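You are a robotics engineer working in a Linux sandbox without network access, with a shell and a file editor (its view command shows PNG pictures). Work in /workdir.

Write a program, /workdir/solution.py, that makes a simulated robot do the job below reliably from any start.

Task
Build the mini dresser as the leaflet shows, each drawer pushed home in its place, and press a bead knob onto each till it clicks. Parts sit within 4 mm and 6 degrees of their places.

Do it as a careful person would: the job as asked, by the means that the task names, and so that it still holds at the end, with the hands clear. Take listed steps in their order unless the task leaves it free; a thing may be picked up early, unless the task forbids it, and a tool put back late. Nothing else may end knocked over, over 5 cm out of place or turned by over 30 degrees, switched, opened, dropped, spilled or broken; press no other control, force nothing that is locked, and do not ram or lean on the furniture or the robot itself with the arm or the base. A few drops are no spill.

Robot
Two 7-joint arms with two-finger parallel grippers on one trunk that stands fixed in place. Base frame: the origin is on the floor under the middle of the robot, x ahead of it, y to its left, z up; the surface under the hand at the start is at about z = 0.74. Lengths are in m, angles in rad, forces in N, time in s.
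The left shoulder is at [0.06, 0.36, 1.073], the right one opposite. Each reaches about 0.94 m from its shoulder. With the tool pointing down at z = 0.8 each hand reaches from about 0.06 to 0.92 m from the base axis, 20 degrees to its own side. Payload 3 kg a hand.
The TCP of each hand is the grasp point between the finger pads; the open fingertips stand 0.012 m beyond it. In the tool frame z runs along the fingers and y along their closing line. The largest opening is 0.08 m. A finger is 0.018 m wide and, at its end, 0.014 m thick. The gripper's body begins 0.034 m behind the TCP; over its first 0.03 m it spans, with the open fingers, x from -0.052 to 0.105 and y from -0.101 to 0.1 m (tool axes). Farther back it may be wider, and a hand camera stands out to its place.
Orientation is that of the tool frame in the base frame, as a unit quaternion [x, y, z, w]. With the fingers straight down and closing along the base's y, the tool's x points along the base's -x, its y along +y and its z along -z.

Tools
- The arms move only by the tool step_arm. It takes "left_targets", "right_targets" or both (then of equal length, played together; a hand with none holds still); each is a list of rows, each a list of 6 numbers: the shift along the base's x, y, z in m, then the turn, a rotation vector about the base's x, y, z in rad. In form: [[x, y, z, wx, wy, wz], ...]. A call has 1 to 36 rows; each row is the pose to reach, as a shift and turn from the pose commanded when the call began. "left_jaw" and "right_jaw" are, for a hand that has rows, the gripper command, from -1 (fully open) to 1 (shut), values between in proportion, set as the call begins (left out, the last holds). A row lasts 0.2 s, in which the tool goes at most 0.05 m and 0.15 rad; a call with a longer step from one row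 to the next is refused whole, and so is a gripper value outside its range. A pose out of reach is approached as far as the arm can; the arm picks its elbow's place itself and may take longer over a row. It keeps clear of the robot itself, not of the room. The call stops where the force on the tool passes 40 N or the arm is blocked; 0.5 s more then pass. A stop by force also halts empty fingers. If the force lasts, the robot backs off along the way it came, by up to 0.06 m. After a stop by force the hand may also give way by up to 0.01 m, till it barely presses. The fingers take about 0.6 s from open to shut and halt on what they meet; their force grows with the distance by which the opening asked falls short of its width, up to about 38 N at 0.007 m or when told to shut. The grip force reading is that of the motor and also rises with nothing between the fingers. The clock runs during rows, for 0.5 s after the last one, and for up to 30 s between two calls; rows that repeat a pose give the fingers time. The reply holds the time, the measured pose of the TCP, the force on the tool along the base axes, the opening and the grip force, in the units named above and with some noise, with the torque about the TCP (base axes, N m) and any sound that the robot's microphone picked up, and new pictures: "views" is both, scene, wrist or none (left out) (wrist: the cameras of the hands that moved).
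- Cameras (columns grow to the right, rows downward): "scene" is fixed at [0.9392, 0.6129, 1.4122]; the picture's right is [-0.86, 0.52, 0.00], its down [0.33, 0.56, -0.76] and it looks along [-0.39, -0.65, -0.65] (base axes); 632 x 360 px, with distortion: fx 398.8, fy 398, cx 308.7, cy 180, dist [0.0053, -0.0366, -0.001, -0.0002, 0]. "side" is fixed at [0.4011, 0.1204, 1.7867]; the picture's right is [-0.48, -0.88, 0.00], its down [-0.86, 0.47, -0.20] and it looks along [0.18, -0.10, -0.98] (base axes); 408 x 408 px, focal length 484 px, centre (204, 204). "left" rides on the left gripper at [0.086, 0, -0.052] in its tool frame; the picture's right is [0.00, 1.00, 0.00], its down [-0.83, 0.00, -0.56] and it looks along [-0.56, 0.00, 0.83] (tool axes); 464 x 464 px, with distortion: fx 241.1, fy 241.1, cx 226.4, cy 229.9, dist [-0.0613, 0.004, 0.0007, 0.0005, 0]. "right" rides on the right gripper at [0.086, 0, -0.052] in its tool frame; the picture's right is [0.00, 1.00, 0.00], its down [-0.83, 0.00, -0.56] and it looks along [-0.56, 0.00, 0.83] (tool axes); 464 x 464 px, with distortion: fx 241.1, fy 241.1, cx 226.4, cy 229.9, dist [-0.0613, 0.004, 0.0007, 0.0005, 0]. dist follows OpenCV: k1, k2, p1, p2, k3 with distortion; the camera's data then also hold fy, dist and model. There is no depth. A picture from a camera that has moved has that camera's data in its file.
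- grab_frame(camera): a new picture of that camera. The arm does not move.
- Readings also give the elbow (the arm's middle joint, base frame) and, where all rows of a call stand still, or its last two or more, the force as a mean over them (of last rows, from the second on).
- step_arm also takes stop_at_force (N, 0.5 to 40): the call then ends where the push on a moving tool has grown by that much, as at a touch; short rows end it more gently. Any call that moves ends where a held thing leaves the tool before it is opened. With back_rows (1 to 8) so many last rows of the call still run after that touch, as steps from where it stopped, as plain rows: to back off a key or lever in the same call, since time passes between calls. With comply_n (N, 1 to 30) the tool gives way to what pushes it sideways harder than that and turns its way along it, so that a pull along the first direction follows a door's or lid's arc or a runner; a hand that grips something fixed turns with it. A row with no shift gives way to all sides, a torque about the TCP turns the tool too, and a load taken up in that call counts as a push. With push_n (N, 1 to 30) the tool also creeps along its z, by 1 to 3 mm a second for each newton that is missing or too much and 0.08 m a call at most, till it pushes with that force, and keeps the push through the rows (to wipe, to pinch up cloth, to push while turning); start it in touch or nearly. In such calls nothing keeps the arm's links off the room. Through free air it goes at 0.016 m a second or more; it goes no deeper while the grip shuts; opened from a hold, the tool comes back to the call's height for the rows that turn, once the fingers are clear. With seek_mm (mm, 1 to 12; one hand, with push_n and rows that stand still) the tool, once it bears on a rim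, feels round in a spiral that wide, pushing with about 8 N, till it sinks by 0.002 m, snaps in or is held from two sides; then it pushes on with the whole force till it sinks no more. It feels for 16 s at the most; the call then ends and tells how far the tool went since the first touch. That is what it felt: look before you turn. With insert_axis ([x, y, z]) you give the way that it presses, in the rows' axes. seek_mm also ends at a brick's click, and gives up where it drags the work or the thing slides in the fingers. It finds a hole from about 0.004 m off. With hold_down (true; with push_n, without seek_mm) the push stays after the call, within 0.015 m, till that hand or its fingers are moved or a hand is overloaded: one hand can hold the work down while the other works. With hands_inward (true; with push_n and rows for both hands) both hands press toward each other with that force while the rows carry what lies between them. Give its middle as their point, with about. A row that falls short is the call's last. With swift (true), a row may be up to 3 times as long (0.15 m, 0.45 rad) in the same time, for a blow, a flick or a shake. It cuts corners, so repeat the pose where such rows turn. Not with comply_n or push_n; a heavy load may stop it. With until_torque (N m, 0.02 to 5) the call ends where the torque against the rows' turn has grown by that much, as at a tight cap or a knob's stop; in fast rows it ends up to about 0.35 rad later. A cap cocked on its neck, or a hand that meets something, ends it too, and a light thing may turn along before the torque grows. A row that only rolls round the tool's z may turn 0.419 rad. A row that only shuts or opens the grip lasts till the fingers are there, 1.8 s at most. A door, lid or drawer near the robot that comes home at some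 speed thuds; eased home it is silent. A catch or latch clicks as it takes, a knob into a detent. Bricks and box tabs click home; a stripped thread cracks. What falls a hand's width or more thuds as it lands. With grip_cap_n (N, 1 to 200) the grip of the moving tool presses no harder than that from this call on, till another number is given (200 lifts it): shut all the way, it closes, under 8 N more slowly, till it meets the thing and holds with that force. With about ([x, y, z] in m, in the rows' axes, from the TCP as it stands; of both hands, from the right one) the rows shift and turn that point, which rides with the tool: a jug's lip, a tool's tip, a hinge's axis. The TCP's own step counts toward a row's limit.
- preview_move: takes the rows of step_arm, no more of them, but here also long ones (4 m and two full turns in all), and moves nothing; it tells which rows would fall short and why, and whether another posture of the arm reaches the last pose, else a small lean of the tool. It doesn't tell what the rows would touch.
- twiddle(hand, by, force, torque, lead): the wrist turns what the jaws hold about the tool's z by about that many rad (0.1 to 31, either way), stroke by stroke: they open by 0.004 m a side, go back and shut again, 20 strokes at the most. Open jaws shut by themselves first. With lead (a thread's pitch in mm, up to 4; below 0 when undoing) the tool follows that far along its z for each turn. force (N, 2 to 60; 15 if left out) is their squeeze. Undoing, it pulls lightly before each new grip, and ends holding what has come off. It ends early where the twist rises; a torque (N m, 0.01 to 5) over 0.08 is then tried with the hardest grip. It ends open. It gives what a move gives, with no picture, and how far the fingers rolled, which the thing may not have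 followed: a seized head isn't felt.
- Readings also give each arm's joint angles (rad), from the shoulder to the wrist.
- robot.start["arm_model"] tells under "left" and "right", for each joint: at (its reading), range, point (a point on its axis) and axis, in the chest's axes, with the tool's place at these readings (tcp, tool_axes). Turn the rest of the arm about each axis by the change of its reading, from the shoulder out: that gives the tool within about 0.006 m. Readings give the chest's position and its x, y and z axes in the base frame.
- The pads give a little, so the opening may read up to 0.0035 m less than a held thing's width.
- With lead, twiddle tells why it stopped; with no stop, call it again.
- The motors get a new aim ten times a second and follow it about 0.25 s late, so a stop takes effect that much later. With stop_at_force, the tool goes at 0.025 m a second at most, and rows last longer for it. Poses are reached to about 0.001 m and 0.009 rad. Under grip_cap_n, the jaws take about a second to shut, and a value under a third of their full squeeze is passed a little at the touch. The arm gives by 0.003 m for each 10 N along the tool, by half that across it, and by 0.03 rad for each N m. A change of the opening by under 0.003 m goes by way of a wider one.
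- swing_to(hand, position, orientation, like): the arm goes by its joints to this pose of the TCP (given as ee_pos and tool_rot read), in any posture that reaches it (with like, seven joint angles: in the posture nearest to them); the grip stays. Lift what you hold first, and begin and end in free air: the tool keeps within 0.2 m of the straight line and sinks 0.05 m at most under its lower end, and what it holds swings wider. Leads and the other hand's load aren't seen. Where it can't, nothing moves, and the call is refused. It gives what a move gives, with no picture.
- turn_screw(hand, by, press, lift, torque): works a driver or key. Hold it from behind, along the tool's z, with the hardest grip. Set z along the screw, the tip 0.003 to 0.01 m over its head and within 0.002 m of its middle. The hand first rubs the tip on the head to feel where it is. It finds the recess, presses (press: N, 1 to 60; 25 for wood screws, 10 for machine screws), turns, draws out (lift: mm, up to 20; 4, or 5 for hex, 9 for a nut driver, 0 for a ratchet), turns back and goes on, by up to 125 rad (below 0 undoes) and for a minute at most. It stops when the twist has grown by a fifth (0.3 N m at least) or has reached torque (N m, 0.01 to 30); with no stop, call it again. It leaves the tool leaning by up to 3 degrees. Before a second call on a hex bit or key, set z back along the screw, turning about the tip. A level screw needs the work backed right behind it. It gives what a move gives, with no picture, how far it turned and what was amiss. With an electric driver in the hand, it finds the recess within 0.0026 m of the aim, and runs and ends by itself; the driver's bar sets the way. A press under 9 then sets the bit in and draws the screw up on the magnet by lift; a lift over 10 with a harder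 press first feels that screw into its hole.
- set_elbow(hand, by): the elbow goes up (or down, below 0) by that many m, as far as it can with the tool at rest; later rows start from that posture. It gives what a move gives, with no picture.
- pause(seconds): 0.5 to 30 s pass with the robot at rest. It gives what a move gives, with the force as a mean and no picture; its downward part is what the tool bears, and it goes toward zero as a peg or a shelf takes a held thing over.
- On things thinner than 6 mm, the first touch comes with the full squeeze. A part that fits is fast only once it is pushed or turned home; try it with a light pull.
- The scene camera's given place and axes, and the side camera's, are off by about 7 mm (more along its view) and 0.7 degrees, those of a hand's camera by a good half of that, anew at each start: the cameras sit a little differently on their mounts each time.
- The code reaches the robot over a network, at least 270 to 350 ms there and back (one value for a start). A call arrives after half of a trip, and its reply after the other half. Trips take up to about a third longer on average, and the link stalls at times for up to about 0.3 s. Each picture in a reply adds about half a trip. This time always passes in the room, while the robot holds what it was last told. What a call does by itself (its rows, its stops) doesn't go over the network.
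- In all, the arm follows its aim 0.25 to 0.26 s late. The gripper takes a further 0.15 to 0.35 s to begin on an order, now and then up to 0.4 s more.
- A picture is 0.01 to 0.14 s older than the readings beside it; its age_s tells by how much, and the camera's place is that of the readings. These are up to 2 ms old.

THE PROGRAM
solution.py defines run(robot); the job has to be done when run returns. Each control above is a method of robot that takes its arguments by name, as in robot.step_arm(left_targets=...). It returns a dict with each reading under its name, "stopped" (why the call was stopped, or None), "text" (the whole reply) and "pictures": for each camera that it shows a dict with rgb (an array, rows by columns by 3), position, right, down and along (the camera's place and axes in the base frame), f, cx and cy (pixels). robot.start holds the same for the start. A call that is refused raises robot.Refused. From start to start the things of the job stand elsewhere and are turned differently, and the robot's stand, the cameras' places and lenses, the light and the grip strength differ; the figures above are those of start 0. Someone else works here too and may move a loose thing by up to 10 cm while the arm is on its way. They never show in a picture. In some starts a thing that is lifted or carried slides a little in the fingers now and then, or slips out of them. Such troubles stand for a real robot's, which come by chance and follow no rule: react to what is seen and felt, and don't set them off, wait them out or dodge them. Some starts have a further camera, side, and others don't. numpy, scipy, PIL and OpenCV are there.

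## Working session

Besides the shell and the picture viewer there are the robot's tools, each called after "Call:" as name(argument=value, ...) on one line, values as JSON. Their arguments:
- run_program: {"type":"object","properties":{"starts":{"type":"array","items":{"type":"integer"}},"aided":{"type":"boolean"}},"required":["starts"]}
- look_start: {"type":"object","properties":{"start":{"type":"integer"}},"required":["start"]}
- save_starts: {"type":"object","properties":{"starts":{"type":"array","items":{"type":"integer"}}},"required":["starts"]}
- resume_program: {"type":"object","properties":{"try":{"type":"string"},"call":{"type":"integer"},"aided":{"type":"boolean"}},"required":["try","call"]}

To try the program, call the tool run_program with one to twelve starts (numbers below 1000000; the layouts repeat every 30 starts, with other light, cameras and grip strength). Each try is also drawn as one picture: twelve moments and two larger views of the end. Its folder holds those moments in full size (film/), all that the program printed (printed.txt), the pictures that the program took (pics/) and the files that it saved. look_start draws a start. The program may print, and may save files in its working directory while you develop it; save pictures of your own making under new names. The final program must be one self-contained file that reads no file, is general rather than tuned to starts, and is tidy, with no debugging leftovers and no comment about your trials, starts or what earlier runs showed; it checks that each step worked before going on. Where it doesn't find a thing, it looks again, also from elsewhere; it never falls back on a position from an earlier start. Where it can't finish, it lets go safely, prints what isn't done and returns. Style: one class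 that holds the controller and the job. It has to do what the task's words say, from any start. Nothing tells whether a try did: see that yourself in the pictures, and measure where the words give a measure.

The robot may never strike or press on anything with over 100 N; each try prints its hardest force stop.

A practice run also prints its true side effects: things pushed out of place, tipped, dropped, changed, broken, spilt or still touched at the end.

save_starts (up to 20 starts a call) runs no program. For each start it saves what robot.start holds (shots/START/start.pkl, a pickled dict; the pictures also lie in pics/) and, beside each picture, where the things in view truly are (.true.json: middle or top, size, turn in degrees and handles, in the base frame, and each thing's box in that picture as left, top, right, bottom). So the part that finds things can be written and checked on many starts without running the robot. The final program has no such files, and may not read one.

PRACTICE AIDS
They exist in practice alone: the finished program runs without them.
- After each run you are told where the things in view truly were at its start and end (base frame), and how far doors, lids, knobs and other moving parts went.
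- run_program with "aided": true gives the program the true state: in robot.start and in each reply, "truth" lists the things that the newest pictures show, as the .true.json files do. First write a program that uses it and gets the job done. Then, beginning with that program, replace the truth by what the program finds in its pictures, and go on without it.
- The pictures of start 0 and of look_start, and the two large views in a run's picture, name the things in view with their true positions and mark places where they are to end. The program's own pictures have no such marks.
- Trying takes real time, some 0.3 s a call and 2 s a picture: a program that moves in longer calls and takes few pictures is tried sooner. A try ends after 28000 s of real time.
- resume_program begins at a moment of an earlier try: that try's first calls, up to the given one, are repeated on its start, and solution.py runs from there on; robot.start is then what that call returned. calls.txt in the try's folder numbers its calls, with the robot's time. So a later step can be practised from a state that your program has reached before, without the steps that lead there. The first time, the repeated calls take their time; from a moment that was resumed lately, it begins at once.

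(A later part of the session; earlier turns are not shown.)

Call:
run_program(starts=[210,211,213,214,216,218,219,221])

```text
start 210: the program ran to its end; ended at 926 s after 497 calls; force stops 0; side effects: none; picture: runs/024_start210/film.png
truly, at the start (base frame, m): side panel middle [0.71, 0.232, 0.805], turned 0.0 degrees; middle panel middle [0.71, 0.185, 0.805], turned 0.0 degrees; side panel middle [0.71, 0.138, 0.805], turned -180.0 degrees; wide panel middle [0.62, 0.185, 0.805], turned -90.0 degrees; card shelf middle [0.7, 0.33, 0.759], turned -90.0 degrees; card shelf middle [0.575, 0.33, 0.759], turned -90.0 degrees; dresser top middle [0.51, -0.033, 0.761], turned -176.0 degrees; card drawer middle [0.568, -0.25, 0.769], turned -90.0 degrees; card drawer middle [0.693, -0.16, 0.769], turned -90.0 degrees; card drawer middle [0.568, -0.16, 0.769], turned -90.0 degrees; card drawer middle [0.693, -0.25, 0.769], turned -90.0 degrees; bead knob middle [0.712, -0.34, 0.756], turned -90.0 degrees; bead knob middle [0.652, -0.34, 0.756], turned -90.0 degrees; bead knob middle [0.592, -0.34, 0.756], turned -90.0 degrees; bead knob middle [0.532, -0.34, 0.756], turned -90.0 degrees; mini dresser board middle [0.615, -0.005, 0.75], turned -90.0 degrees
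truly, at the end (base frame, m): side panel middle [0.681, 0.054, 0.809], turned 0.0 degrees; middle panel middle [0.681, -0.005, 0.809], turned 0.0 degrees; side panel middle [0.68, -0.063, 0.809], turned -180.0 degrees; wide panel middle [0.727, -0.005, 0.809], turned -90.0 degrees; card shelf middle [0.682, 0.026, 0.812], turned -90.0 degrees; card shelf middle [0.682, -0.036, 0.812], turned -90.0 degrees; dresser top middle [0.67, -0.002, 0.879], turned -99.0 degrees; card drawer middle [0.568, -0.25, 0.769], turned -90.0 degrees; card drawer middle [0.693, -0.16, 0.769], turned -90.0 degrees; card drawer middle [0.568, -0.16, 0.769], turned -90.0 degrees; card drawer middle [0.693, -0.25, 0.769], turned -90.0 degrees; bead knob middle [0.712, -0.34, 0.756], turned -90.0 degrees; bead knob middle [0.652, -0.34, 0.756], turned -90.0 degrees; bead knob middle [0.592, -0.34, 0.756], turned -90.0 degrees; bead knob middle [0.532, -0.34, 0.756], turned -90.0 degrees; mini dresser board middle [0.615, -0.005, 0.75], turned -90.0 degrees
right shelf: the right shelf slipped out of the fingers
right shelf: the right shelf had to be laid down for a better grip
right shelf: the right shelf slipped out of the fingers
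right shelf: the right shelf had to be laid down for a better grip
left shelf: the left shelf slipped out of the fingers
left shelf: the left shelf had to be laid down for a better grip
left shelf: the left shelf slipped out of the fingers
left shelf: the left shelf had to be laid down for a better grip
top: the top slipped out of the fingers
top: the top slipped out of the fingers
top: could not find the top
top: could not find the top
top: could not find the top
top: could not find the top
top: could not find the top
top: could not find the top
top: could not find the top
top: could not find the top
top: could not find the top
top: could not find the top
Not done: top, pink drawer, teal drawer, orange drawer, blue drawer, pink knob, teal knob, orange knob, blue knob

start 211: the program ran to its end; ended at 318 s after 158 calls; force stops 0; side effects: none; picture: runs/024_start211/film.png
truly, at the start (base frame, m): side panel middle [0.61, 0.282, 0.805], turned 0.0 degrees; middle panel middle [0.61, 0.235, 0.805], turned 0.0 degrees; side panel middle [0.61, 0.188, 0.805], turned -180.0 degrees; wide panel middle [0.52, 0.235, 0.805], turned -90.0 degrees; card shelf middle [0.6, 0.38, 0.759], turned -90.0 degrees; card shelf middle [0.475, 0.38, 0.759], turned -90.0 degrees; dresser top middle [0.409, 0.188, 0.761], turned -91.0 degrees; card drawer middle [0.468, -0.2, 0.769], turned -90.0 degrees; card drawer middle [0.593, -0.11, 0.769], turned -90.0 degrees; card drawer middle [0.468, -0.11, 0.769], turned -90.0 degrees; card drawer middle [0.593, -0.2, 0.769], turned -90.0 degrees; bead knob middle [0.612, -0.29, 0.756], turned -90.0 degrees; bead knob middle [0.552, -0.29, 0.756], turned -90.0 degrees; bead knob middle [0.492, -0.29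, 0.756], turned -90.0 degrees; bead knob middle [0.432, -0.29, 0.756], turned -90.0 degrees; mini dresser board middle [0.515, 0.045, 0.75], turned -90.0 degrees
truly, at the end (base frame, m): side panel middle [0.579, 0.103, 0.809], turned 0.0 degrees; middle panel middle [0.579, 0.045, 0.809], turned 0.0 degrees; side panel middle [0.58, -0.013, 0.809], turned -180.0 degrees; wide panel middle [0.626, 0.044, 0.809], turned -90.0 degrees; card shelf middle [0.6, 0.38, 0.759], turned -90.0 degrees; card shelf middle [0.476, 0.133, 0.759], turned 57.0 degrees; dresser top middle [0.409, 0.188, 0.761], turned -91.0 degrees; card drawer middle [0.468, -0.2, 0.769], turned -90.0 degrees; card drawer middle [0.593, -0.11, 0.769], turned -90.0 degrees; card drawer middle [0.468, -0.11, 0.769], turned -90.0 degrees; card drawer middle [0.593, -0.2, 0.769], turned -90.0 degrees; bead knob middle [0.612, -0.29, 0.756], turned -90.0 degrees; bead knob middle [0.552, -0.29, 0.756], turned -90.0 degrees; bead knob middle [0.492, -0.29, 0.756], turned -90.0 degrees; bead knob middle [0.432, -0.29, 0.756], turned -90.0 degrees; mini dresser board middle [0.515, 0.045, 0.75], turned -90.0 degrees
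right shelf: the right shelf slipped out of the fingers
right shelf: the right shelf lies where it cannot be gripped
right shelf: the right shelf lies where it cannot be gripped
right shelf: the right shelf lies where it cannot be gripped
right shelf: the right shelf lies where it cannot be gripped
right shelf: the right shelf lies where it cannot be gripped
right shelf: the right shelf lies where it cannot be gripped
right shelf: the right shelf lies where it cannot be gripped
right shelf: the right shelf lies where it cannot be gripped
right shelf: the right shelf lies where it cannot be gripped
right shelf: the right shelf lies where it cannot be gripped
right shelf: the right shelf lies where it cannot be gripped
Not done: right shelf, left shelf, top, pink drawer, teal drawer, orange drawer, blue drawer, pink knob, teal knob, orange knob, blue knob

start 213: the program ran to its end; ended at 715 s after 373 calls; force stops 0; side effects: none; picture: runs/024_start213/film.png
truly, at the start (base frame, m): side panel middle [0.76, 0.282, 0.805], turned 0.0 degrees; middle panel middle [0.76, 0.235, 0.805], turned 0.0 degrees; side panel middle [0.76, 0.188, 0.805], turned -180.0 degrees; wide panel middle [0.67, 0.235, 0.805], turned -90.0 degrees; card shelf middle [0.75, 0.38, 0.759], turned -90.0 degrees; card shelf middle [0.625, 0.38, 0.759], turned -90.0 degrees; dresser top middle [0.572, 0.071, 0.761], turned -27.0 degrees; card drawer middle [0.618, -0.2, 0.769], turned -90.0 degrees; card drawer middle [0.743, -0.11, 0.769], turned -90.0 degrees; card drawer middle [0.618, -0.11, 0.769], turned -90.0 degrees; card drawer middle [0.743, -0.2, 0.769], turned -90.0 degrees; bead knob middle [0.762, -0.29, 0.756], turned -90.0 degrees; bead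 knob middle [0.702, -0.29, 0.756], turned -90.0 degrees; bead knob middle [0.642, -0.29, 0.756], turned -90.0 degrees; bead knob middle [0.582, -0.29, 0.756], turned -90.0 degrees; mini dresser board middle [0.665, 0.045, 0.75], turned -90.0 degrees
truly, at the end (base frame, m): side panel middle [0.731, 0.103, 0.809], turned 0.0 degrees; middle panel middle [0.731, 0.045, 0.809], turned 0.0 degrees; side panel middle [0.73, -0.013, 0.809], turned 180.0 degrees; wide panel middle [0.777, 0.045, 0.809], turned -90.0 degrees; card shelf middle [0.732, 0.076, 0.812], turned 89.0 degrees; card shelf middle [0.732, 0.015, 0.812], turned -90.0 degrees; dresser top middle [0.736, 0.045, 0.872], turned -90.0 degrees; card drawer middle [0.618, -0.2, 0.769], turned -90.0 degrees; card drawer middle [0.743, -0.11, 0.769], turned -90.0 degrees; card drawer middle [0.618, -0.11, 0.769], turned -90.0 degrees; card drawer middle [0.743, -0.2, 0.769], turned -90.0 degrees; bead knob middle [0.762, -0.29, 0.756], turned -90.0 degrees; bead knob middle [0.702, -0.29, 0.756], turned -90.0 degrees; bead knob middle [0.642, -0.29, 0.756], turned -90.0 degrees; bead knob middle [0.582, -0.29, 0.756], turned -90.0 degrees; mini dresser board middle [0.665, 0.045, 0.75], turned -90.0 degrees
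right shelf: the right shelf slipped out of the fingers
right shelf: the right shelf had to be laid down for a better grip
right shelf: the right shelf slipped out of the fingers
right shelf: the right shelf had to be laid down for a better grip
left shelf: the left shelf slipped out of the fingers
left shelf: the left shelf had to be laid down for a better grip
left shelf: the left shelf slipped out of the fingers
top: the top slipped out of the fingers
top: the top slipped out of the fingers
Not done: pink drawer, teal drawer, orange drawer, blue drawer, pink knob, teal knob, orange knob, blue knob

start 214: the program ran to its end; ended at 690 s after 371 calls; force stops 0; side effects: none; picture: runs/024_start214/film.png
truly, at the start (base frame, m): side panel middle [0.61, 0.332, 0.805], turned 0.0 degrees; middle panel middle [0.61, 0.285, 0.805], turned 0.0 degrees; side panel middle [0.61, 0.238, 0.805], turned -180.0 degrees; wide panel middle [0.52, 0.285, 0.805], turned -90.0 degrees; card shelf middle [0.6, 0.43, 0.759], turned -90.0 degrees; card shelf middle [0.475, 0.43, 0.759], turned -90.0 degrees; dresser top middle [0.415, 0.075, 0.761], turned -162.0 degrees; card drawer middle [0.468, -0.15, 0.769], turned -90.0 degrees; card drawer middle [0.593, -0.06, 0.769], turned -90.0 degrees; card drawer middle [0.468, -0.06, 0.769], turned -90.0 degrees; card drawer middle [0.593, -0.15, 0.769], turned -90.0 degrees; bead knob middle [0.612, -0.24, 0.756], turned -90.0 degrees; bead knob middle [0.552, -0.24, 0.756], turned -90.0 degrees; bead knob middle [0.492, -0.24, 0.756], turned -90.0 degrees; bead knob middle [0.432, -0.24, 0.756], turned -90.0 degrees; mini dresser board middle [0.515, 0.095, 0.75], turned -90.0 degrees
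truly, at the end (base frame, m): side panel middle [0.58, 0.153, 0.809], turned 0.0 degrees; middle panel middle [0.58, 0.095, 0.809], turned 0.0 degrees; side panel middle [0.58, 0.037, 0.809], turned -180.0 degrees; wide panel middle [0.627, 0.096, 0.809], turned -90.0 degrees; card shelf middle [0.582, 0.126, 0.812], turned -90.0 degrees; card shelf middle [0.582, 0.065, 0.812], turned 90.0 degrees; dresser top middle [0.585, 0.095, 0.872], turned -90.0 degrees; card drawer middle [0.468, -0.15, 0.769], turned -90.0 degrees; card drawer middle [0.593, -0.06, 0.769], turned -90.0 degrees; card drawer middle [0.468, -0.06, 0.769], turned -90.0 degrees; card drawer middle [0.593, -0.15, 0.769], turned -90.0 degrees; bead knob middle [0.612, -0.24, 0.756], turned -90.0 degrees; bead knob middle [0.552, -0.24, 0.756], turned -90.0 degrees; bead knob middle [0.492, -0.24, 0.756], turned -90.0 degrees; bead knob middle [0.432, -0.24, 0.756], turned -90.0 degrees; mini dresser board middle [0.515, 0.095, 0.75], turned -90.0 degrees
right shelf: the right shelf slipped out of the fingers
right shelf: the right shelf slipped out of the fingers
right shelf: the right shelf had to be laid down for a better grip
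left shelf: the left shelf slipped out of the fingers
left shelf: the left shelf had to be laid down for a better grip
left shelf: the left shelf slipped out of the fingers
left shelf: the left shelf slipped out of the fingers
top: the top slipped out of the fingers
top: the top slipped out of the fingers
Not done: pink drawer, teal drawer, orange drawer, blue drawer, pink knob, teal knob, orange knob, blue knob

start 216: the program ran to its end; ended at 728 s after 386 calls; force stops 0; side effects: none; picture: runs/024_start216/film.png
truly, at the start (base frame, m): side panel middle [0.66, 0.332, 0.805], turned 0.0 degrees; middle panel middle [0.66, 0.285, 0.805], turned 0.0 degrees; side panel middle [0.66, 0.238, 0.805], turned -180.0 degrees; wide panel middle [0.57, 0.285, 0.805], turned -90.0 degrees; card shelf middle [0.65, 0.43, 0.759], turned -90.0 degrees; card shelf middle [0.525, 0.43, 0.759], turned -90.0 degrees; dresser top middle [0.424, 0.262, 0.761], turned 91.0 degrees; card drawer middle [0.518, -0.15, 0.769], turned -90.0 degrees; card drawer middle [0.643, -0.06, 0.769], turned -90.0 degrees; card drawer middle [0.518, -0.06, 0.769], turned -90.0 degrees; card drawer middle [0.643, -0.15, 0.769], turned -90.0 degrees; bead knob middle [0.662, -0.24, 0.756], turned -90.0 degrees; bead knob middle [0.602, -0.24, 0.756], turned -90.0 degrees; bead knob middle [0.542, -0.24, 0.756], turned -90.0 degrees; bead knob middle [0.482, -0.24, 0.756], turned -90.0 degrees; mini dresser board middle [0.565, 0.095, 0.75], turned -90.0 degrees
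truly, at the end (base frame, m): side panel middle [0.631, 0.153, 0.809], turned 0.0 degrees; middle panel middle [0.631, 0.095, 0.809], turned 0.0 degrees; side panel middle [0.631, 0.037, 0.809], turned 180.0 degrees; wide panel middle [0.677, 0.095, 0.809], turned -90.0 degrees; card shelf middle [0.631, 0.125, 0.812], turned -90.0 degrees; card shelf middle [0.631, 0.064, 0.812], turned -90.0 degrees; dresser top middle [0.636, 0.095, 0.872], turned -90.0 degrees; card drawer middle [0.518, -0.15, 0.769], turned -90.0 degrees; card drawer middle [0.643, -0.06, 0.769], turned -90.0 degrees; card drawer middle [0.518, -0.06, 0.769], turned -90.0 degrees; card drawer middle [0.643, -0.15, 0.769], turned -90.0 degrees; bead knob middle [0.662, -0.24, 0.756], turned -90.0 degrees; bead knob middle [0.602, -0.24, 0.756], turned -90.0 degrees; bead knob middle [0.542, -0.24, 0.756], turned -90.0 degrees; bead knob middle [0.482, -0.24, 0.756], turned -90.0 degrees; mini dresser board middle [0.565, 0.095, 0.75], turned -90.0 degrees
right shelf: the right shelf slipped out of the fingers
right shelf: the right shelf had to be laid down for a better grip
right shelf: the right shelf slipped out of the fingers
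right shelf: the fingers did not close on the right shelf
right shelf: the right shelf had to be laid down for a better grip
left shelf: the left shelf slipped out of the fingers
left shelf: the left shelf slipped out of the fingers
left shelf: the left shelf had to be laid down for a better grip
top: the top slipped out of the fingers
Not done: pink drawer, teal drawer, orange drawer, blue drawer, pink knob, teal knob, orange knob, blue knob

start 218: the program ran to its end; ended at 696 s after 384 calls; force stops 0; side effects: none; picture: runs/024_start218/film.png
truly, at the start (base frame, m): side panel middle [0.76, 0.332, 0.805], turned 0.0 degrees; middle panel middle [0.76, 0.285, 0.805], turned 0.0 degrees; side panel middle [0.76, 0.238, 0.805], turned -180.0 degrees; wide panel middle [0.67, 0.285, 0.805], turned -90.0 degrees; card shelf middle [0.75, 0.43, 0.759], turned -90.0 degrees; card shelf middle [0.625, 0.43, 0.759], turned -90.0 degrees; dresser top middle [0.584, 0.188, 0.761], turned -87.0 degrees; card drawer middle [0.618, -0.15, 0.769], turned -90.0 degrees; card drawer middle [0.743, -0.06, 0.769], turned -90.0 degrees; card drawer middle [0.618, -0.06, 0.769], turned -90.0 degrees; card drawer middle [0.743, -0.15, 0.769], turned -90.0 degrees; bead knob middle [0.761, -0.24, 0.756], turned -90.0 degrees; bead knob middle [0.701, -0.24, 0.756], turned -90.0 degrees; bead knob middle [0.641, -0.24, 0.756], turned -90.0 degrees; bead knob middle [0.581, -0.24, 0.756], turned -90.0 degrees; grooved plinth middle [0.735, 0.095, 0.757], turned -90.0 degrees
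truly, at the end (base frame, m): side panel middle [0.731, 0.153, 0.809], turned 0.0 degrees; middle panel middle [0.73, 0.095, 0.809], turned 0.0 degrees; side panel middle [0.73, 0.037, 0.809], turned -180.0 degrees; wide panel middle [0.777, 0.096, 0.809], turned -90.0 degrees; card shelf middle [0.732, 0.126, 0.812], turned -90.0 degrees; card shelf middle [0.731, 0.064, 0.812], turned -90.0 degrees; dresser top middle [0.735, 0.095, 0.872], turned -90.0 degrees; card drawer middle [0.618, -0.15, 0.769], turned -90.0 degrees; card drawer middle [0.743, -0.06, 0.769], turned -90.0 degrees; card drawer middle [0.618, -0.06, 0.769], turned -90.0 degrees; card drawer middle [0.743, -0.15, 0.769], turned -90.0 degrees; bead knob middle [0.762, -0.24, 0.756], turned -90.0 degrees; bead knob middle [0.702, -0.24, 0.756], turned -90.0 degrees; bead knob middle [0.642, -0.24, 0.756], turned -90.0 degrees; bead knob middle [0.582, -0.24, 0.756], turned -90.0 degrees; mini dresser board middle [0.665, 0.095, 0.75], turned -90.0 degrees
right shelf: the right shelf slipped out of the fingers
right shelf: the right shelf had to be laid down for a better grip
right shelf: the right shelf slipped out of the fingers
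right shelf: the right shelf had to be laid down for a better grip
left shelf: the left shelf slipped out of the fingers
left shelf: the left shelf slipped out of the fingers
left shelf: the fingers did not close on the left shelf
left shelf: the left shelf slipped out of the fingers
left shelf: the left shelf had to be laid down for a better grip
top: the top slipped out of the fingers
Not done: pink drawer, teal drawer, orange drawer, blue drawer, pink knob, teal knob, orange knob, blue knob

start 219: the program ran to its end; ended at 672 s after 352 calls; force stops 0; side effects: none; picture: runs/024_start219/film.png
truly, at the start (base frame, m): side panel middle [0.61, 0.232, 0.805], turned 0.0 degrees; middle panel middle [0.61, 0.185, 0.805], turned 0.0 degrees; side panel middle [0.61, 0.138, 0.805], turned -180.0 degrees; wide panel middle [0.52, 0.185, 0.805], turned -90.0 degrees; card shelf middle [0.6, 0.33, 0.759], turned -90.0 degrees; card shelf middle [0.475, 0.33, 0.759], turned -90.0 degrees; dresser top middle [0.434, 0.053, 0.761], turned -96.0 degrees; card drawer middle [0.468, -0.25, 0.769], turned -90.0 degrees; card drawer middle [0.593, -0.16, 0.769], turned -90.0 degrees; card drawer middle [0.468, -0.16, 0.769], turned -90.0 degrees; card drawer middle [0.593, -0.25, 0.769], turned -90.0 degrees; bead knob middle [0.612, -0.34, 0.756], turned -90.0 degrees; bead knob middle [0.552, -0.34, 0.756], turned -90.0 degrees; bead knob middle [0.492, -0.34, 0.756], turned -90.0 degrees; bead knob middle [0.432, -0.34, 0.756], turned -90.0 degrees; mini dresser leaflet middle [0.809, 0.063, 0.873], turned -86.0 degrees
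truly, at the end (base frame, m): side panel middle [0.579, 0.053, 0.809], turned 0.0 degrees; middle panel middle [0.579, -0.005, 0.809], turned 0.0 degrees; side panel middle [0.579, -0.063, 0.809], turned 180.0 degrees; wide panel middle [0.626, -0.004, 0.809], turned -90.0 degrees; card shelf middle [0.581, 0.026, 0.812], turned 91.0 degrees; card shelf middle [0.58, -0.035, 0.812], turned -90.0 degrees; dresser top middle [0.585, -0.004, 0.872], turned -90.0 degrees; card drawer middle [0.468, -0.25, 0.769], turned -90.0 degrees; card drawer middle [0.593, -0.16, 0.769], turned -90.0 degrees; card drawer middle [0.468, -0.16, 0.769], turned -90.0 degrees; card drawer middle [0.593, -0.25, 0.769], turned -90.0 degrees; bead knob middle [0.612, -0.34, 0.756], turned -90.0 degrees; bead knob middle [0.552, -0.34, 0.756], turned -90.0 degrees; bead knob middle [0.492, -0.34, 0.756], turned -90.0 degrees; bead knob middle [0.432, -0.34, 0.756], turned -90.0 degrees; mini dresser board middle [0.515, -0.005, 0.75], turned -90.0 degrees
right shelf: the right shelf slipped out of the fingers
right shelf: the right shelf had to be laid down for a better grip
right shelf: the right shelf slipped out of the fingers
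left shelf: the left shelf slipped out of the fingers
left shelf: the left shelf had to be laid down for a better grip
left shelf: the left shelf slipped out of the fingers
top: the top slipped out of the fingers
Not done: pink drawer, teal drawer, orange drawer, blue drawer, pink knob, teal knob, orange knob, blue knob

start 221: the program ran to its end; ended at 693 s after 377 calls; force stops 0; side effects: none; picture: runs/024_start221/film.png
truly, at the start (base frame, m): side panel middle [0.76, 0.332, 0.805], turned 0.0 degrees; middle panel middle [0.76, 0.285, 0.805], turned 0.0 degrees; side panel middle [0.76, 0.238, 0.805], turned -180.0 degrees; wide panel middle [0.67, 0.285, 0.805], turned -90.0 degrees; card shelf middle [0.75, 0.43, 0.759], turned -90.0 degrees; card shelf middle [0.625, 0.43, 0.759], turned -90.0 degrees; dresser top middle [0.545, 0.229, 0.761], turned 78.0 degrees; card drawer middle [0.618, -0.15, 0.769], turned -90.0 degrees; card drawer middle [0.743, -0.06, 0.769], turned -90.0 degrees; card drawer middle [0.618, -0.06, 0.769], turned -90.0 degrees; card drawer middle [0.743, -0.15, 0.769], turned -90.0 degrees; bead knob middle [0.762, -0.24, 0.756], turned -90.0 degrees; bead knob middle [0.702, -0.24, 0.756], turned -90.0 degrees; bead knob middle [0.642, -0.24, 0.756], turned -90.0 degrees; bead knob middle [0.582, -0.24, 0.756], turned -90.0 degrees; mini dresser board middle [0.665, 0.095, 0.75], turned -90.0 degrees
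truly, at the end (base frame, m): side panel middle [0.729, 0.151, 0.809], turned 0.0 degrees; middle panel middle [0.729, 0.093, 0.809], turned 0.0 degrees; side panel middle [0.729, 0.035, 0.809], turned -180.0 degrees; wide panel middle [0.776, 0.093, 0.809], turned -90.0 degrees; card shelf middle [0.731, 0.124, 0.812], turned 90.0 degrees; card shelf middle [0.73, 0.063, 0.812], turned -90.0 degrees; dresser top middle [0.734, 0.093, 0.872], turned -90.0 degrees; card drawer middle [0.618, -0.152, 0.769], turned -90.0 degrees; card drawer middle [0.743, -0.062, 0.769], turned -90.0 degrees; card drawer middle [0.618, -0.062, 0.769], turned -90.0 degrees; card drawer middle [0.743, -0.152, 0.769], turned -90.0 degrees; bead knob middle [0.762, -0.242, 0.756], turned -90.0 degrees; bead knob middle [0.702, -0.242, 0.756], turned -90.0 degrees; bead knob middle [0.642, -0.242, 0.756], turned -90.0 degrees; bead knob middle [0.582, -0.242, 0.756], turned -90.0 degrees; mini dresser board middle [0.665, 0.093, 0.75], turned -90.0 degrees
right shelf: the right shelf slipped out of the fingers
right shelf: the right shelf had to be laid down for a better grip
right shelf: the right shelf slipped out of the fingers
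right shelf: the right shelf had to be laid down for a better grip
left shelf: the left shelf slipped out of the fingers
left shelf: the left shelf slipped out of the fingers
left shelf: the left shelf slipped out of the fingers
top: the top slipped out of the fingers
top: the top slipped out of the fingers
Not done: pink drawer, teal drawer, orange drawer, blue drawer, pink knob, teal knob, orange knob, blue knob
```

```bash
cd /workdir/w; ls; wc -l src/*.py; cat build.py
```

```text
a.png
aimv.py
arm.py
b.png
build.py
c.png
cal.py
col.py
cor0.pkl
cors.pkl
data1.py
err.pkl
f1.txt
f2.txt
fast.py
faults.py
gauges.pkl
geo.py
head.py
ik.py
k1.py
k2.py
lg.py
lv.py
m0.png
m1.png
m1.py
m2.png
m2.py
mc.py
mock.py
mont.py
o.png
one.py
proto.py
proto1.py
proto2.py
proto3.py
proto4.py
q.py
rec.py
sol_020.py
src
src_013
src_016
src_017
src_018
src_020
src_023
t1.py
t10.py
t11.py
t12.py
t13.py
t14.py
t15.py
t16.py
t17.py
t18.py
t2.py
t20.py
t21.pkl
t21.py
t22.py
t23.py
t24.py
t25.py
t26.py
t3.py
t4.py
t5.py
t6.py
t7.py
t8.py
t9.py
up.py
vt.py
vt_add.py
  283 src/a_geo.py
   73 src/b_kit.py
  187 src/c_fit.py
  862 src/d_robot.py
    2 src/t_models.py
 1407 total
import sys,re
src=''.join(open('/workdir/w/src/%s.py'%f).read() for f in('a_geo','b_kit','c_fit','d_robot'))
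def rep(a,b):
    global src
    assert src.count(a)==1,a; src=src.replace(a,b)
if 'final' in sys.argv:
    src='\n'.join(l for l in src.split('\n') if not l.endswith('#DBG')); src=re.sub(r'\n{4,}','\n\n\n',src)
else: src+=open('/workdir/w/rec.py').read()
if 'carcass' in sys.argv: rep('''        self.stand_by()\n        self.search(self.right''','''        return\n        self.search(self.right''')
if 'hard' in sys.argv:
    rep('''            self.creep(self.bearing(hand, peg @ at(8, dy, dz)), force)\n''','''            self.deaf = 'blue' in part.name\n            self.creep(self.bearing(hand, peg @ at(8, dy, dz)), force)\n''')
    rep('''        if 'snap' in self.text or''','''        if getattr(self, 'deaf', 0): pass\n        elif 'snap' in self.text or''')
    rep('''        self.back_off(21)\n        part.pose = self.seat(part)\n''','''        self.back_off(21)\n        self.clicked |= self.deaf; self.deaf = False\n        part.pose = self.seat(part)\n''')
for a in sys.argv[1:]:
    if a.startswith('{'): src+=open('/workdir/w/faults.py').read()%a
compile(src,'solution.py','exec'); open('/workdir/solution.py','w').write(src); print(src.count('\n'),'lines')
```

```bash
cd /workdir/w; cat src/a_geo.py src/b_kit.py
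```

```text
from contextlib import suppress
from copy import copy
from functools import lru_cache, partial
from itertools import combinations, product, takewhile
from types import SimpleNamespace

import cv2
import numpy as np
from scipy.spatial import ConvexHull
from scipy.spatial.transform import Rotation

MM = 0.001
DEG = np.pi / 180
UNITS = np.repeat([MM, DEG], 3)
X, Y, Z = np.eye(3)
DOWN = np.diag([-1.0, 1.0, -1.0])


# ---------------------------------------------------------------- poses

def frame(position=(0, 0, 0), rotation=np.eye(3)):
    pose = np.eye(4)
    pose[:3, :3], pose[:3, 3] = rotation, position
    return pose


def twist(vector):
    """Pose from a shift and a rotation vector."""
    return frame(vector[:3], cv2.Rodrigues(np.array(vector[3:], float))[0])


def at(x=0.0, y=0.0, z=0.0, yaw=0.0, pitch=0.0, roll=0.0):
    """Pose from millimetres and degrees."""
    return frame(np.array([x, y, z]) * MM, Rotation.from_euler('ZYX', [yaw, pitch, roll], degrees=True).as_matrix())


def tool(x=0.0, y=0.0, z=0.0, yaw=0.0, tilt=0.0, roll=0.0):
    """Hand pointing down, turned by yaw, then leaned towards +x by tilt and towards +y by roll (mm, degrees)."""
    turn = Rotation.from_euler('XYZ', [roll, -tilt, yaw], degrees=True).as_matrix()
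    return frame(np.array([x, y, z]) * MM, turn @ DOWN)


def coordinates(pose, middle):
    """The arguments of tool for a pose, with the yaw within half a turn of middle."""
    roll, tilt, yaw = Rotation.from_matrix(pose[:3, :3] @ DOWN).as_euler('XYZ', degrees=True)
    return np.r_[pose[:3, 3] / MM, (yaw - middle + 180) % 360 + middle - 180, -tilt, roll]


def inverse(pose):
    return frame(-pose[:3, 3] @ pose[:3, :3], pose[:3, :3].T)


def apply(pose, points):
    return np.asarray(points) @ pose[:3, :3].T + pose[:3, 3]


def moved(pose, shift):
    return frame(pose[:3, 3] + shift, pose[:3, :3])


def raised(pose, height):
    return moved(pose, height * MM * Z)


def gap(start, end):
    """Shift and rotation vector that lead from one pose to another."""
    return np.r_[end[:3, 3] - start[:3, 3], Rotation.from_matrix(end[:3, :3] @ start[:3, :3].T).as_rotvec()]


def stepped(pose, step):
    """A pose changed by a shift and a rotation vector, as gap gives them."""
    return frame(pose[:3, 3] + step[:3], twist(step)[:3, :3] @ pose[:3, :3])


def offset(reference, pose):
    """Shift in mm and turn in degrees of a pose, in the axes of a reference."""
    return gap(np.eye(4), inverse(reference) @ pose) / UNITS


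def apart(one, other):
    """Distance in mm and angle in degrees between two poses."""
    return np.linalg.norm(offset(one, other).reshape(2, 3), axis=1)


def unit(vectors):
    return vectors / (np.linalg.norm(vectors, axis=-1, keepdims=True) + 1e-12)


# ---------------------------------------------------------------- shapes

# Typical log(R/G), log(G/B) of each material.
CHROMA = {'wood': (0.17, 0.23), 'white': (0.02, -0.05), 'yellow': (0.09, 0.69), 'orange': (0.45, 0.53),
          'teal': (-0.69, 0.1), 'blue': (-0.52, -0.47), 'purple': (0.35, -0.58), 'pink': (0.6, -0.33),
          'brown': (0.38, 0.1), 'groove': (0.09, 0.69), 'hand': (0.0, 0.0)}
PAINTS = list(CHROMA)


def solid(corners, paint, faces=None):
    """Convex body with corners in mm; faces may give the paint of the two faces across one axis."""
    corners = np.array(corners, float) * MM
    planes = np.unique(ConvexHull(corners).equations.round(7) + 0.0, axis=0)
    touches = np.abs(corners @ planes[:, :3].T + planes[:, 3]) < 1e-6
    edges = [(corners[i], corners[j]) for i, j in combinations(range(len(corners)), 2)
             if (touches[i] & touches[j]).sum() > 1]
    paints = np.full(len(planes), PAINTS.index(paint))
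    if faces:
        paints[np.abs(planes[:, :3] @ faces[0]) > 0.99] = PAINTS.index(faces[1])
    return SimpleNamespace(corners=corners, planes=planes, edges=np.array(edges), paints=paints)


def box(x, y, z, paint, faces=None):
    """Each extent is a (low, high) pair or a half width."""
    return solid(list(product(*[span if np.ndim(span) else (-span, span) for span in (x, y, z)])), paint, faces)


def thing(name, paint, solids, **more):
    corners = np.vstack([body.corners for body in solids])
    outline = np.vstack([np.linspace(a, b, int(np.linalg.norm(b - a) / (4 * MM)) + 2)
                         for body in solids for a, b in body.edges])
    return SimpleNamespace(name=name, paint=paint, solids=solids, corners=corners, outline=outline, pose=None,
                           stand=None, loose=False, handled=False, doubted=False, oriented=False, misses=[],
                           radius=np.linalg.norm(corners, axis=1).max(), **more)


def cast(things, origin, rays):
    """First surface met by each unit ray: distance, index of the thing, paint and normal."""
    hit = SimpleNamespace(depth=np.full(len(rays), 9.0), index=np.full(len(rays), -1),
                          paint=np.zeros(len(rays), int), normal=np.zeros((len(rays), 3)))
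    for index, item in enumerate(things):
        start, local = apply(inverse(item.pose), origin), rays @ item.pose[:3, :3]
        near = np.flatnonzero(start @ start - (local @ start) ** 2 < item.radius ** 2)
        local = local[near]
        for body in item.solids if len(near) else ():
            slope = local @ body.planes[:, :3].T + 1e-12
            reach = -(body.planes[:, :3] @ start + body.planes[:, 3]) / slope
            enter = np.where(slope < 0, reach, -9.0)
            first = enter.max(1)
            met = (first > 0) & (first < np.where(slope < 0, 9.0, reach).min(1)) & (first < hit.depth[near])
            face, ray = enter[met].argmax(1), near[met]
            hit.depth[ray], hit.index[ray], hit.paint[ray] = first[met], index, body.paints[face]
            hit.normal[ray] = body.planes[face, :3] @ item.pose[:3, :3].T
    return hit


def clearance(movers, things):
    """Least distance between two groups of things, up to 2 cm; negative where they overlap."""
    least = 0.02
    for pair in product(movers, things):
        if np.linalg.norm(pair[0].pose[:3, 3] - pair[1].pose[:3, 3]) < pair[0].radius + pair[1].radius + least:
            for one, other in pair, pair[::-1]:
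                points = apply(inverse(one.pose) @ other.pose, other.outline)
                points = points[((points > one.corners.min(0) - least) & (points < one.corners.max(0) + least)).all(1)]
                for body in one.solids if len(points) else ():
                    least = min(least, (points @ body.planes[:, :3].T + body.planes[:, 3]).max(1).min())
    return least


# ---------------------------------------------------------------- pictures

MOUNT = frame([0.0863, 0, -0.0518], Rotation.from_euler('ZY', [90, 0], degrees=True).as_matrix())
MOUNT[:3, :3] = Rotation.from_euler('Y', -34.22, degrees=True).as_matrix() @ MOUNT[:3, :3]


def viewpoint(target, distance, yaw=0.0, lean=0.0):
    """Tool pose whose camera looks at a point from a distance in mm."""
    pose = at(yaw=yaw) @ tool(tilt=lean)
    return moved(pose, target - apply(pose @ MOUNT, distance * MM * Z))


def project(view, points, camera=None):
    """Pixels of points in the base frame; points far outside the field of view are sent off the picture."""
    camera = view.camera if camera is None else camera
    local = (points - camera[:3, 3]) @ camera[:3, :3]
    x, y = np.clip(local[:, :2] / np.maximum(local[:, 2:], 1e-4), -1.5, 1.5).T
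    k1, k2, p1, p2, k3 = view.distortion
    r = x * x + y * y
    radial = 1 + r * (k1 + r * (k2 + r * k3))
    return np.c_[x * radial + 2 * p1 * x * y + p2 * (r + 2 * x * x),
                 y * radial + 2 * p2 * x * y + p1 * (r + 2 * y * y)] * view.focal + view.centre


def sight(view, pixels):
    """Unit rays through pixels, in the base frame."""
    flat = ((np.reshape(pixels, (-1, 1, 2)) - view.centre) / view.focal).astype(np.float64)
    flat = cv2.undistortPoints(flat, np.eye(3), view.distortion).reshape(-1, 2)
    return unit(np.c_[flat, np.ones(len(flat))]) @ view.camera[:3, :3].T


def on_level(view, pixels, height):
    """Where the rays through pixels meet a level plane."""
    rays, origin = sight(view, pixels), view.camera[:3, 3]
    return origin + rays * ((height - origin[2]) / np.minimum(rays[:, 2], -0.02))[:, None]


def develop(picture):
    """A picture with its lens data, its camera's given pose, and its log-chroma planes, balanced on the board."""
    rgb = cv2.GaussianBlur(picture['rgb'].astype(np.float32), (0, 0), 0.7)
    logs = np.log(cv2.GaussianBlur(rgb, (0, 0), 0.7) + 4)
    chroma = logs[..., :2] - logs[..., 1:]
    wooden = (np.abs(chroma - CHROMA['wood']) < 0.11).all(2)
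    level = np.median(rgb.max(2))
    if wooden.mean() > 0.03:
        chroma += np.float32(CHROMA['wood']) - np.median(chroma[wooden], 0)
        level = np.percentile(rgb[wooden].max(1), 70)
    chroma *= 0.7 / np.maximum(np.linalg.norm(chroma, axis=2, keepdims=True), 0.7)
    left, _, right = np.linalg.svd(np.array([picture['right'], picture['down'], picture['along']]).T)
    given = frame(picture['position'], left @ right)
    return SimpleNamespace(rgb=rgb, chroma=chroma, level=level, given=given, camera=given,
                           size=np.array(rgb.shape[1::-1]), centre=np.array([picture['cx'], picture['cy']]),
                           focal=np.array([picture['f'], picture.get('fy', picture['f'])]),
                           distortion=np.array(picture.get('dist', np.zeros(5)), float), blind=[], masks={})


def find_edges(view, item, others, reach):
    """Pairs the visible edges of a thing with the edges in the picture within reach pixels of them.

    Returns points in the thing's frame, the pixels found for them, the edge normals there,
    and how many points were looked for.
    """
    edges = np.vstack([body.edges for body in item.solids])
    ends = project(view, apply(item.pose, edges.reshape(-1, 3))).reshape(-1, 2, 2)
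    length = np.linalg.norm(ends[:, 1] - ends[:, 0], axis=1)
    counts = np.where(length < 4, 0, np.clip(length / 4, 3, 30)).astype(int)
    which = np.repeat(np.arange(len(edges)), counts)
    share = np.concatenate([np.arange(1, count + 1) / (count + 1) for count in counts])
    direction = edges[which, 1] - edges[which, 0]
    local = edges[which, 0] + share[:, None] * direction
    points, tangent, origin = apply(item.pose, local), unit(direction) @ item.pose[:3, :3].T, view.camera[:3, 3]
    pixels, distance = project(view, points), np.linalg.norm(points - origin, axis=1)
    aside = unit(np.cross(tangent, points - origin)) * (1.3 * distance / view.focal[0])[:, None]
    scene = [item] + others + view.blind
    on, before, after = (cast(scene, origin, unit(points + side * aside - origin)) for side in (0, -1, 1))
    mine = [(hit.index == 0) & (hit.depth < distance + 0.02) for hit in (before, after)]
    step = np.array(list(CHROMA.values()))
    step = step[after.paint] - step[before.paint]
    contrast = np.linalg.norm(step, axis=1)
    differ = ((before.paint != after.paint) | ((before.normal * after.normal).sum(1) < 0.8)
              | (np.abs(before.depth - after.depth) > 0.02))
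    keep = ((on.depth > distance - 0.7 * MM) & (mine[0] | mine[1]) & differ
            & (pixels > 4).all(1) & (pixels < view.size - 5).all(1))
    for hit in before, after:
        keep &= (hit.index == 0) | (hit.depth > distance - 3 * MM)
    if reach > 2.5 and (keep & (contrast > 0.3)).sum() > 0.3 * keep.sum():
        keep &= contrast > 0.3
    local, points, pixels, step, contrast = (a[keep] for a in (local, points, pixels, step, contrast))
    if not keep.any():
        return local, pixels, pixels, 0
    along = unit(project(view, points + tangent[keep] * 1e-4) - pixels)
    normal = along[:, ::-1] * [1, -1]
    normal *= np.sign(((project(view, points + aside[keep]) - pixels) * normal).sum(1))[:, None]

    offsets = np.arange(-reach - 2, reach + 2.01, 0.5)

    def profile(image):
        line = pixels[:, None] + offsets[:, None] * normal[:, None]
        return np.mean([cv2.remap(image, (line + side * along[:, None]).astype(np.float32), None, cv2.INTER_CUBIC,
                                  borderMode=cv2.BORDER_REPLICATE) for side in (-1, 0, 1)], 0)

    rgb, chroma = profile(view.rgb), profile(view.chroma)
    slope = np.linalg.norm(rgb[:, 2:] - rgb[:, :-2], axis=2)[:, 2:-2]
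    peak = (slope[:, 1:-1] >= slope[:, :-2]) & (slope[:, 1:-1] >= slope[:, 2:]) & (slope[:, 1:-1] > 2.5)
    fitting = ((chroma[:, 8:] - chroma[:, :-8]) * step[:, None]).sum(2) / (contrast[:, None] ** 2 + 1e-9)
    fitting = np.where(contrast[:, None] > 0.3, np.clip(fitting - 0.05, 0, 0.6), 1)
    merit = peak * np.sqrt(slope[:, 1:-1]) * fitting * np.exp(-0.5 * (offsets[4:-4] / reach) ** 2)
    row, best = np.arange(len(merit)), merit.argmax(1)
    a, b, c = (slope[row, best + i] for i in range(3))
    shift = offsets[4:-4][best] + 0.25 * (a - c) / np.minimum(a - 2 * b + c, -1e-6)
    found = merit[row, best] > 0
    return local[found], (pixels + shift[:, None] * normal)[found], normal[found], len(found)


def solve(misfit, spread, guess, scale):
    """Robust least squares for pixel misfits, with a prior of the given spread about zero."""
    free = np.flatnonzero(spread)
    guess = guess.copy()
    errors = misfit(guess)
    slopes = np.array([(misfit(guess + 1e-6 * np.eye(len(guess))[i]) - errors) * 1e6 for i in free])
    prior, change = 1 / np.asarray(spread)[free] ** 2, np.zeros(len(free))
    for width in scale * np.array([3, 2, 1.5, 1, 1, 1]):
        weighted = slopes / (1 + ((errors + change @ slopes) / width) ** 2) / max(scale, 0.7) ** 2
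        change = -np.linalg.solve(weighted @ slopes.T + np.diag(prior), weighted @ errors + prior * guess[free])
    guess[free] += change
    return guess


# ---------------------------------------------------------------- the kit

def clipped(a, b, cut_a, cut_b):
    """Outline of a rectangle with half sizes a and b whose corners are cut off."""
    return [(u * s, v * t) for u, v in ((a, b - cut_b), (a - cut_a, b)) for s in (-1, 1) for t in (-1, 1)]


def grooves(level, half):
    """The four grooves of the plinth or the top, as dark marks on its face."""
    z = (level - 0.02, level + 0.02)
    return ([box((-45.5, 35.5), (y - half, y + half), z, 'groove') for y in (-60.5, 0, 60.5)]
            + [box((41.5 - half, 41.5 + half), 64, z, 'groove')])


def panel_shape(half, rails=()):
    body = solid([(x, y, z) for x, z in clipped(half, 57, 2, 2) for y in (-2.5, 2.5)], 'wood', (Y, 'purple'))
    return [body] + [solid([(x * end, y * side, z) for x, z in ((34, -4), (27.5, 1)) for end in (-1, 1)
                            for y in (2.5, 8.5)], 'wood') for side in rails]


def drawer_shape(paint):
    return [box((-37.5, -32.5), 27, 21, paint), box((42.5, 45.5), 26, (-21, 14), paint),
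            box((-32.5, 45.5), (23, 26), (-21, 14), paint), box((-32.5, 45.5), (-26, -23), (-21, 14), paint),
            box((-32.5, 42.5), 23, (-20.9, -18), paint, (Z, 'white')), box((-44.8, -37.5), 2.1, 2.1, 'brown')]


def bead_shape():
    rings = ((8.5, 8.1), (-5, 8.1), (-8.6, 5.7))
    return [solid([(x, y, z) for x, r in rings for y, z in clipped(r, r, 0.586 * r, 0.586 * r)], 'brown')]


def make_kit():
    """The parts by name. Each has its seat in the plinth's frame: top centre, x to the back, y to the left."""
    shelf = [solid([(x, y, z) for x, y in clipped(41.5, 27, 7, 2.5) for z in (-2.5, 2.5)], 'wood', (Z, 'white'))]
    top = [box(53, 76, 6, 'yellow'), box(6.5, 22, (6, 21), 'wood')] + grooves(-6, 5.5)
    kit = [thing('plinth', 'yellow', [box(53, 76, (-18, 0), 'yellow')] + grooves(0, 3), seat=at(), rest=18),
           thing('back panel', 'purple', panel_shape(63.5), seat=at(41.5, 0, 43, yaw=90), rest=57),
           thing('right panel', 'purple', panel_shape(40, [1]), seat=at(-5, -60.5, 43), rest=57),
           thing('middle panel', 'purple', panel_shape(40, [1, -1]), seat=at(-5, 0, 43), rest=57),
           thing('left panel', 'purple', panel_shape(40, [-1]), seat=at(-5, 60.5, 43), rest=57),
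           thing('right shelf', 'white', shelf, seat=at(-3.5, -30.25, 46.5), rest=11.5),
           thing('left shelf', 'white', shelf, seat=at(-3.5, 30.25, 46.5), rest=11.5),
           thing('top', 'yellow', top, seat=at(0, 0, 98), rest=6)]
    places = {'pink': (30.25, 21), 'teal': (-30.25, 21), 'orange': (30.25, 70), 'blue': (-30.25, 70)}
    kit += [thing(f'{paint} drawer', paint, drawer_shape(paint), seat=at(-6.5, y, z), rest=21)
            for paint, (y, z) in places.items()]
    kit += [thing(f'{paint} knob', 'brown', bead_shape(), seat=at(-53, y, z), rest=8.1)
            for paint, (y, z) in places.items()]
    return {part.name: part for part in kit}


def rack_under(part):
    """The frame in which a panel stands, or the two bars on which a shelf lies."""
    rack = thing('rack', 'wood', [box(part.corners[:, 0].max() / MM + 7, 10, (-57, -45), 'wood')]
                 if part.paint == 'purple' else [box((x - 4, x + 4), 20, (-11.5, -2.5), 'wood') for x in (-25, 25)])
    rack.pose = part.pose
    return rack


@lru_cache(None)
def hand_shape(opening):
    """The gripper with its camera and wrist, in the tool frame; opening in mm."""
    half = opening / 2
    shank = ((9.5, 1, -7), (9.5, 15, -7), (12, 3, -35), (12, 28, -35))
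    fingers = [body for side in (-1, 1) for body in (
        box(9.5, sorted((side * half, side * (half + 14))), (-7, 12), 'hand'),
        solid([(x * end, side * (half + y), z) for x, y, z in shank for end in (-1, 1)], 'hand'))]
    palm = solid([(x * end, y, z) for x, z in ((20, -34), (30, -90)) for end in (-1, 1) for y in (-101, 101)], 'hand')
    camera = solid([(x, y, z) for x, z in ((96, -46), (113, -70), (95, -83), (77, -59)) for y in (-13, 13)], 'hand')
    return thing('hand', 'hand', fingers + [palm, camera, box((-52, -20), 17, (-90, -43), 'hand'),
                                            box(50, 50, (-240, -90), 'hand')])
```

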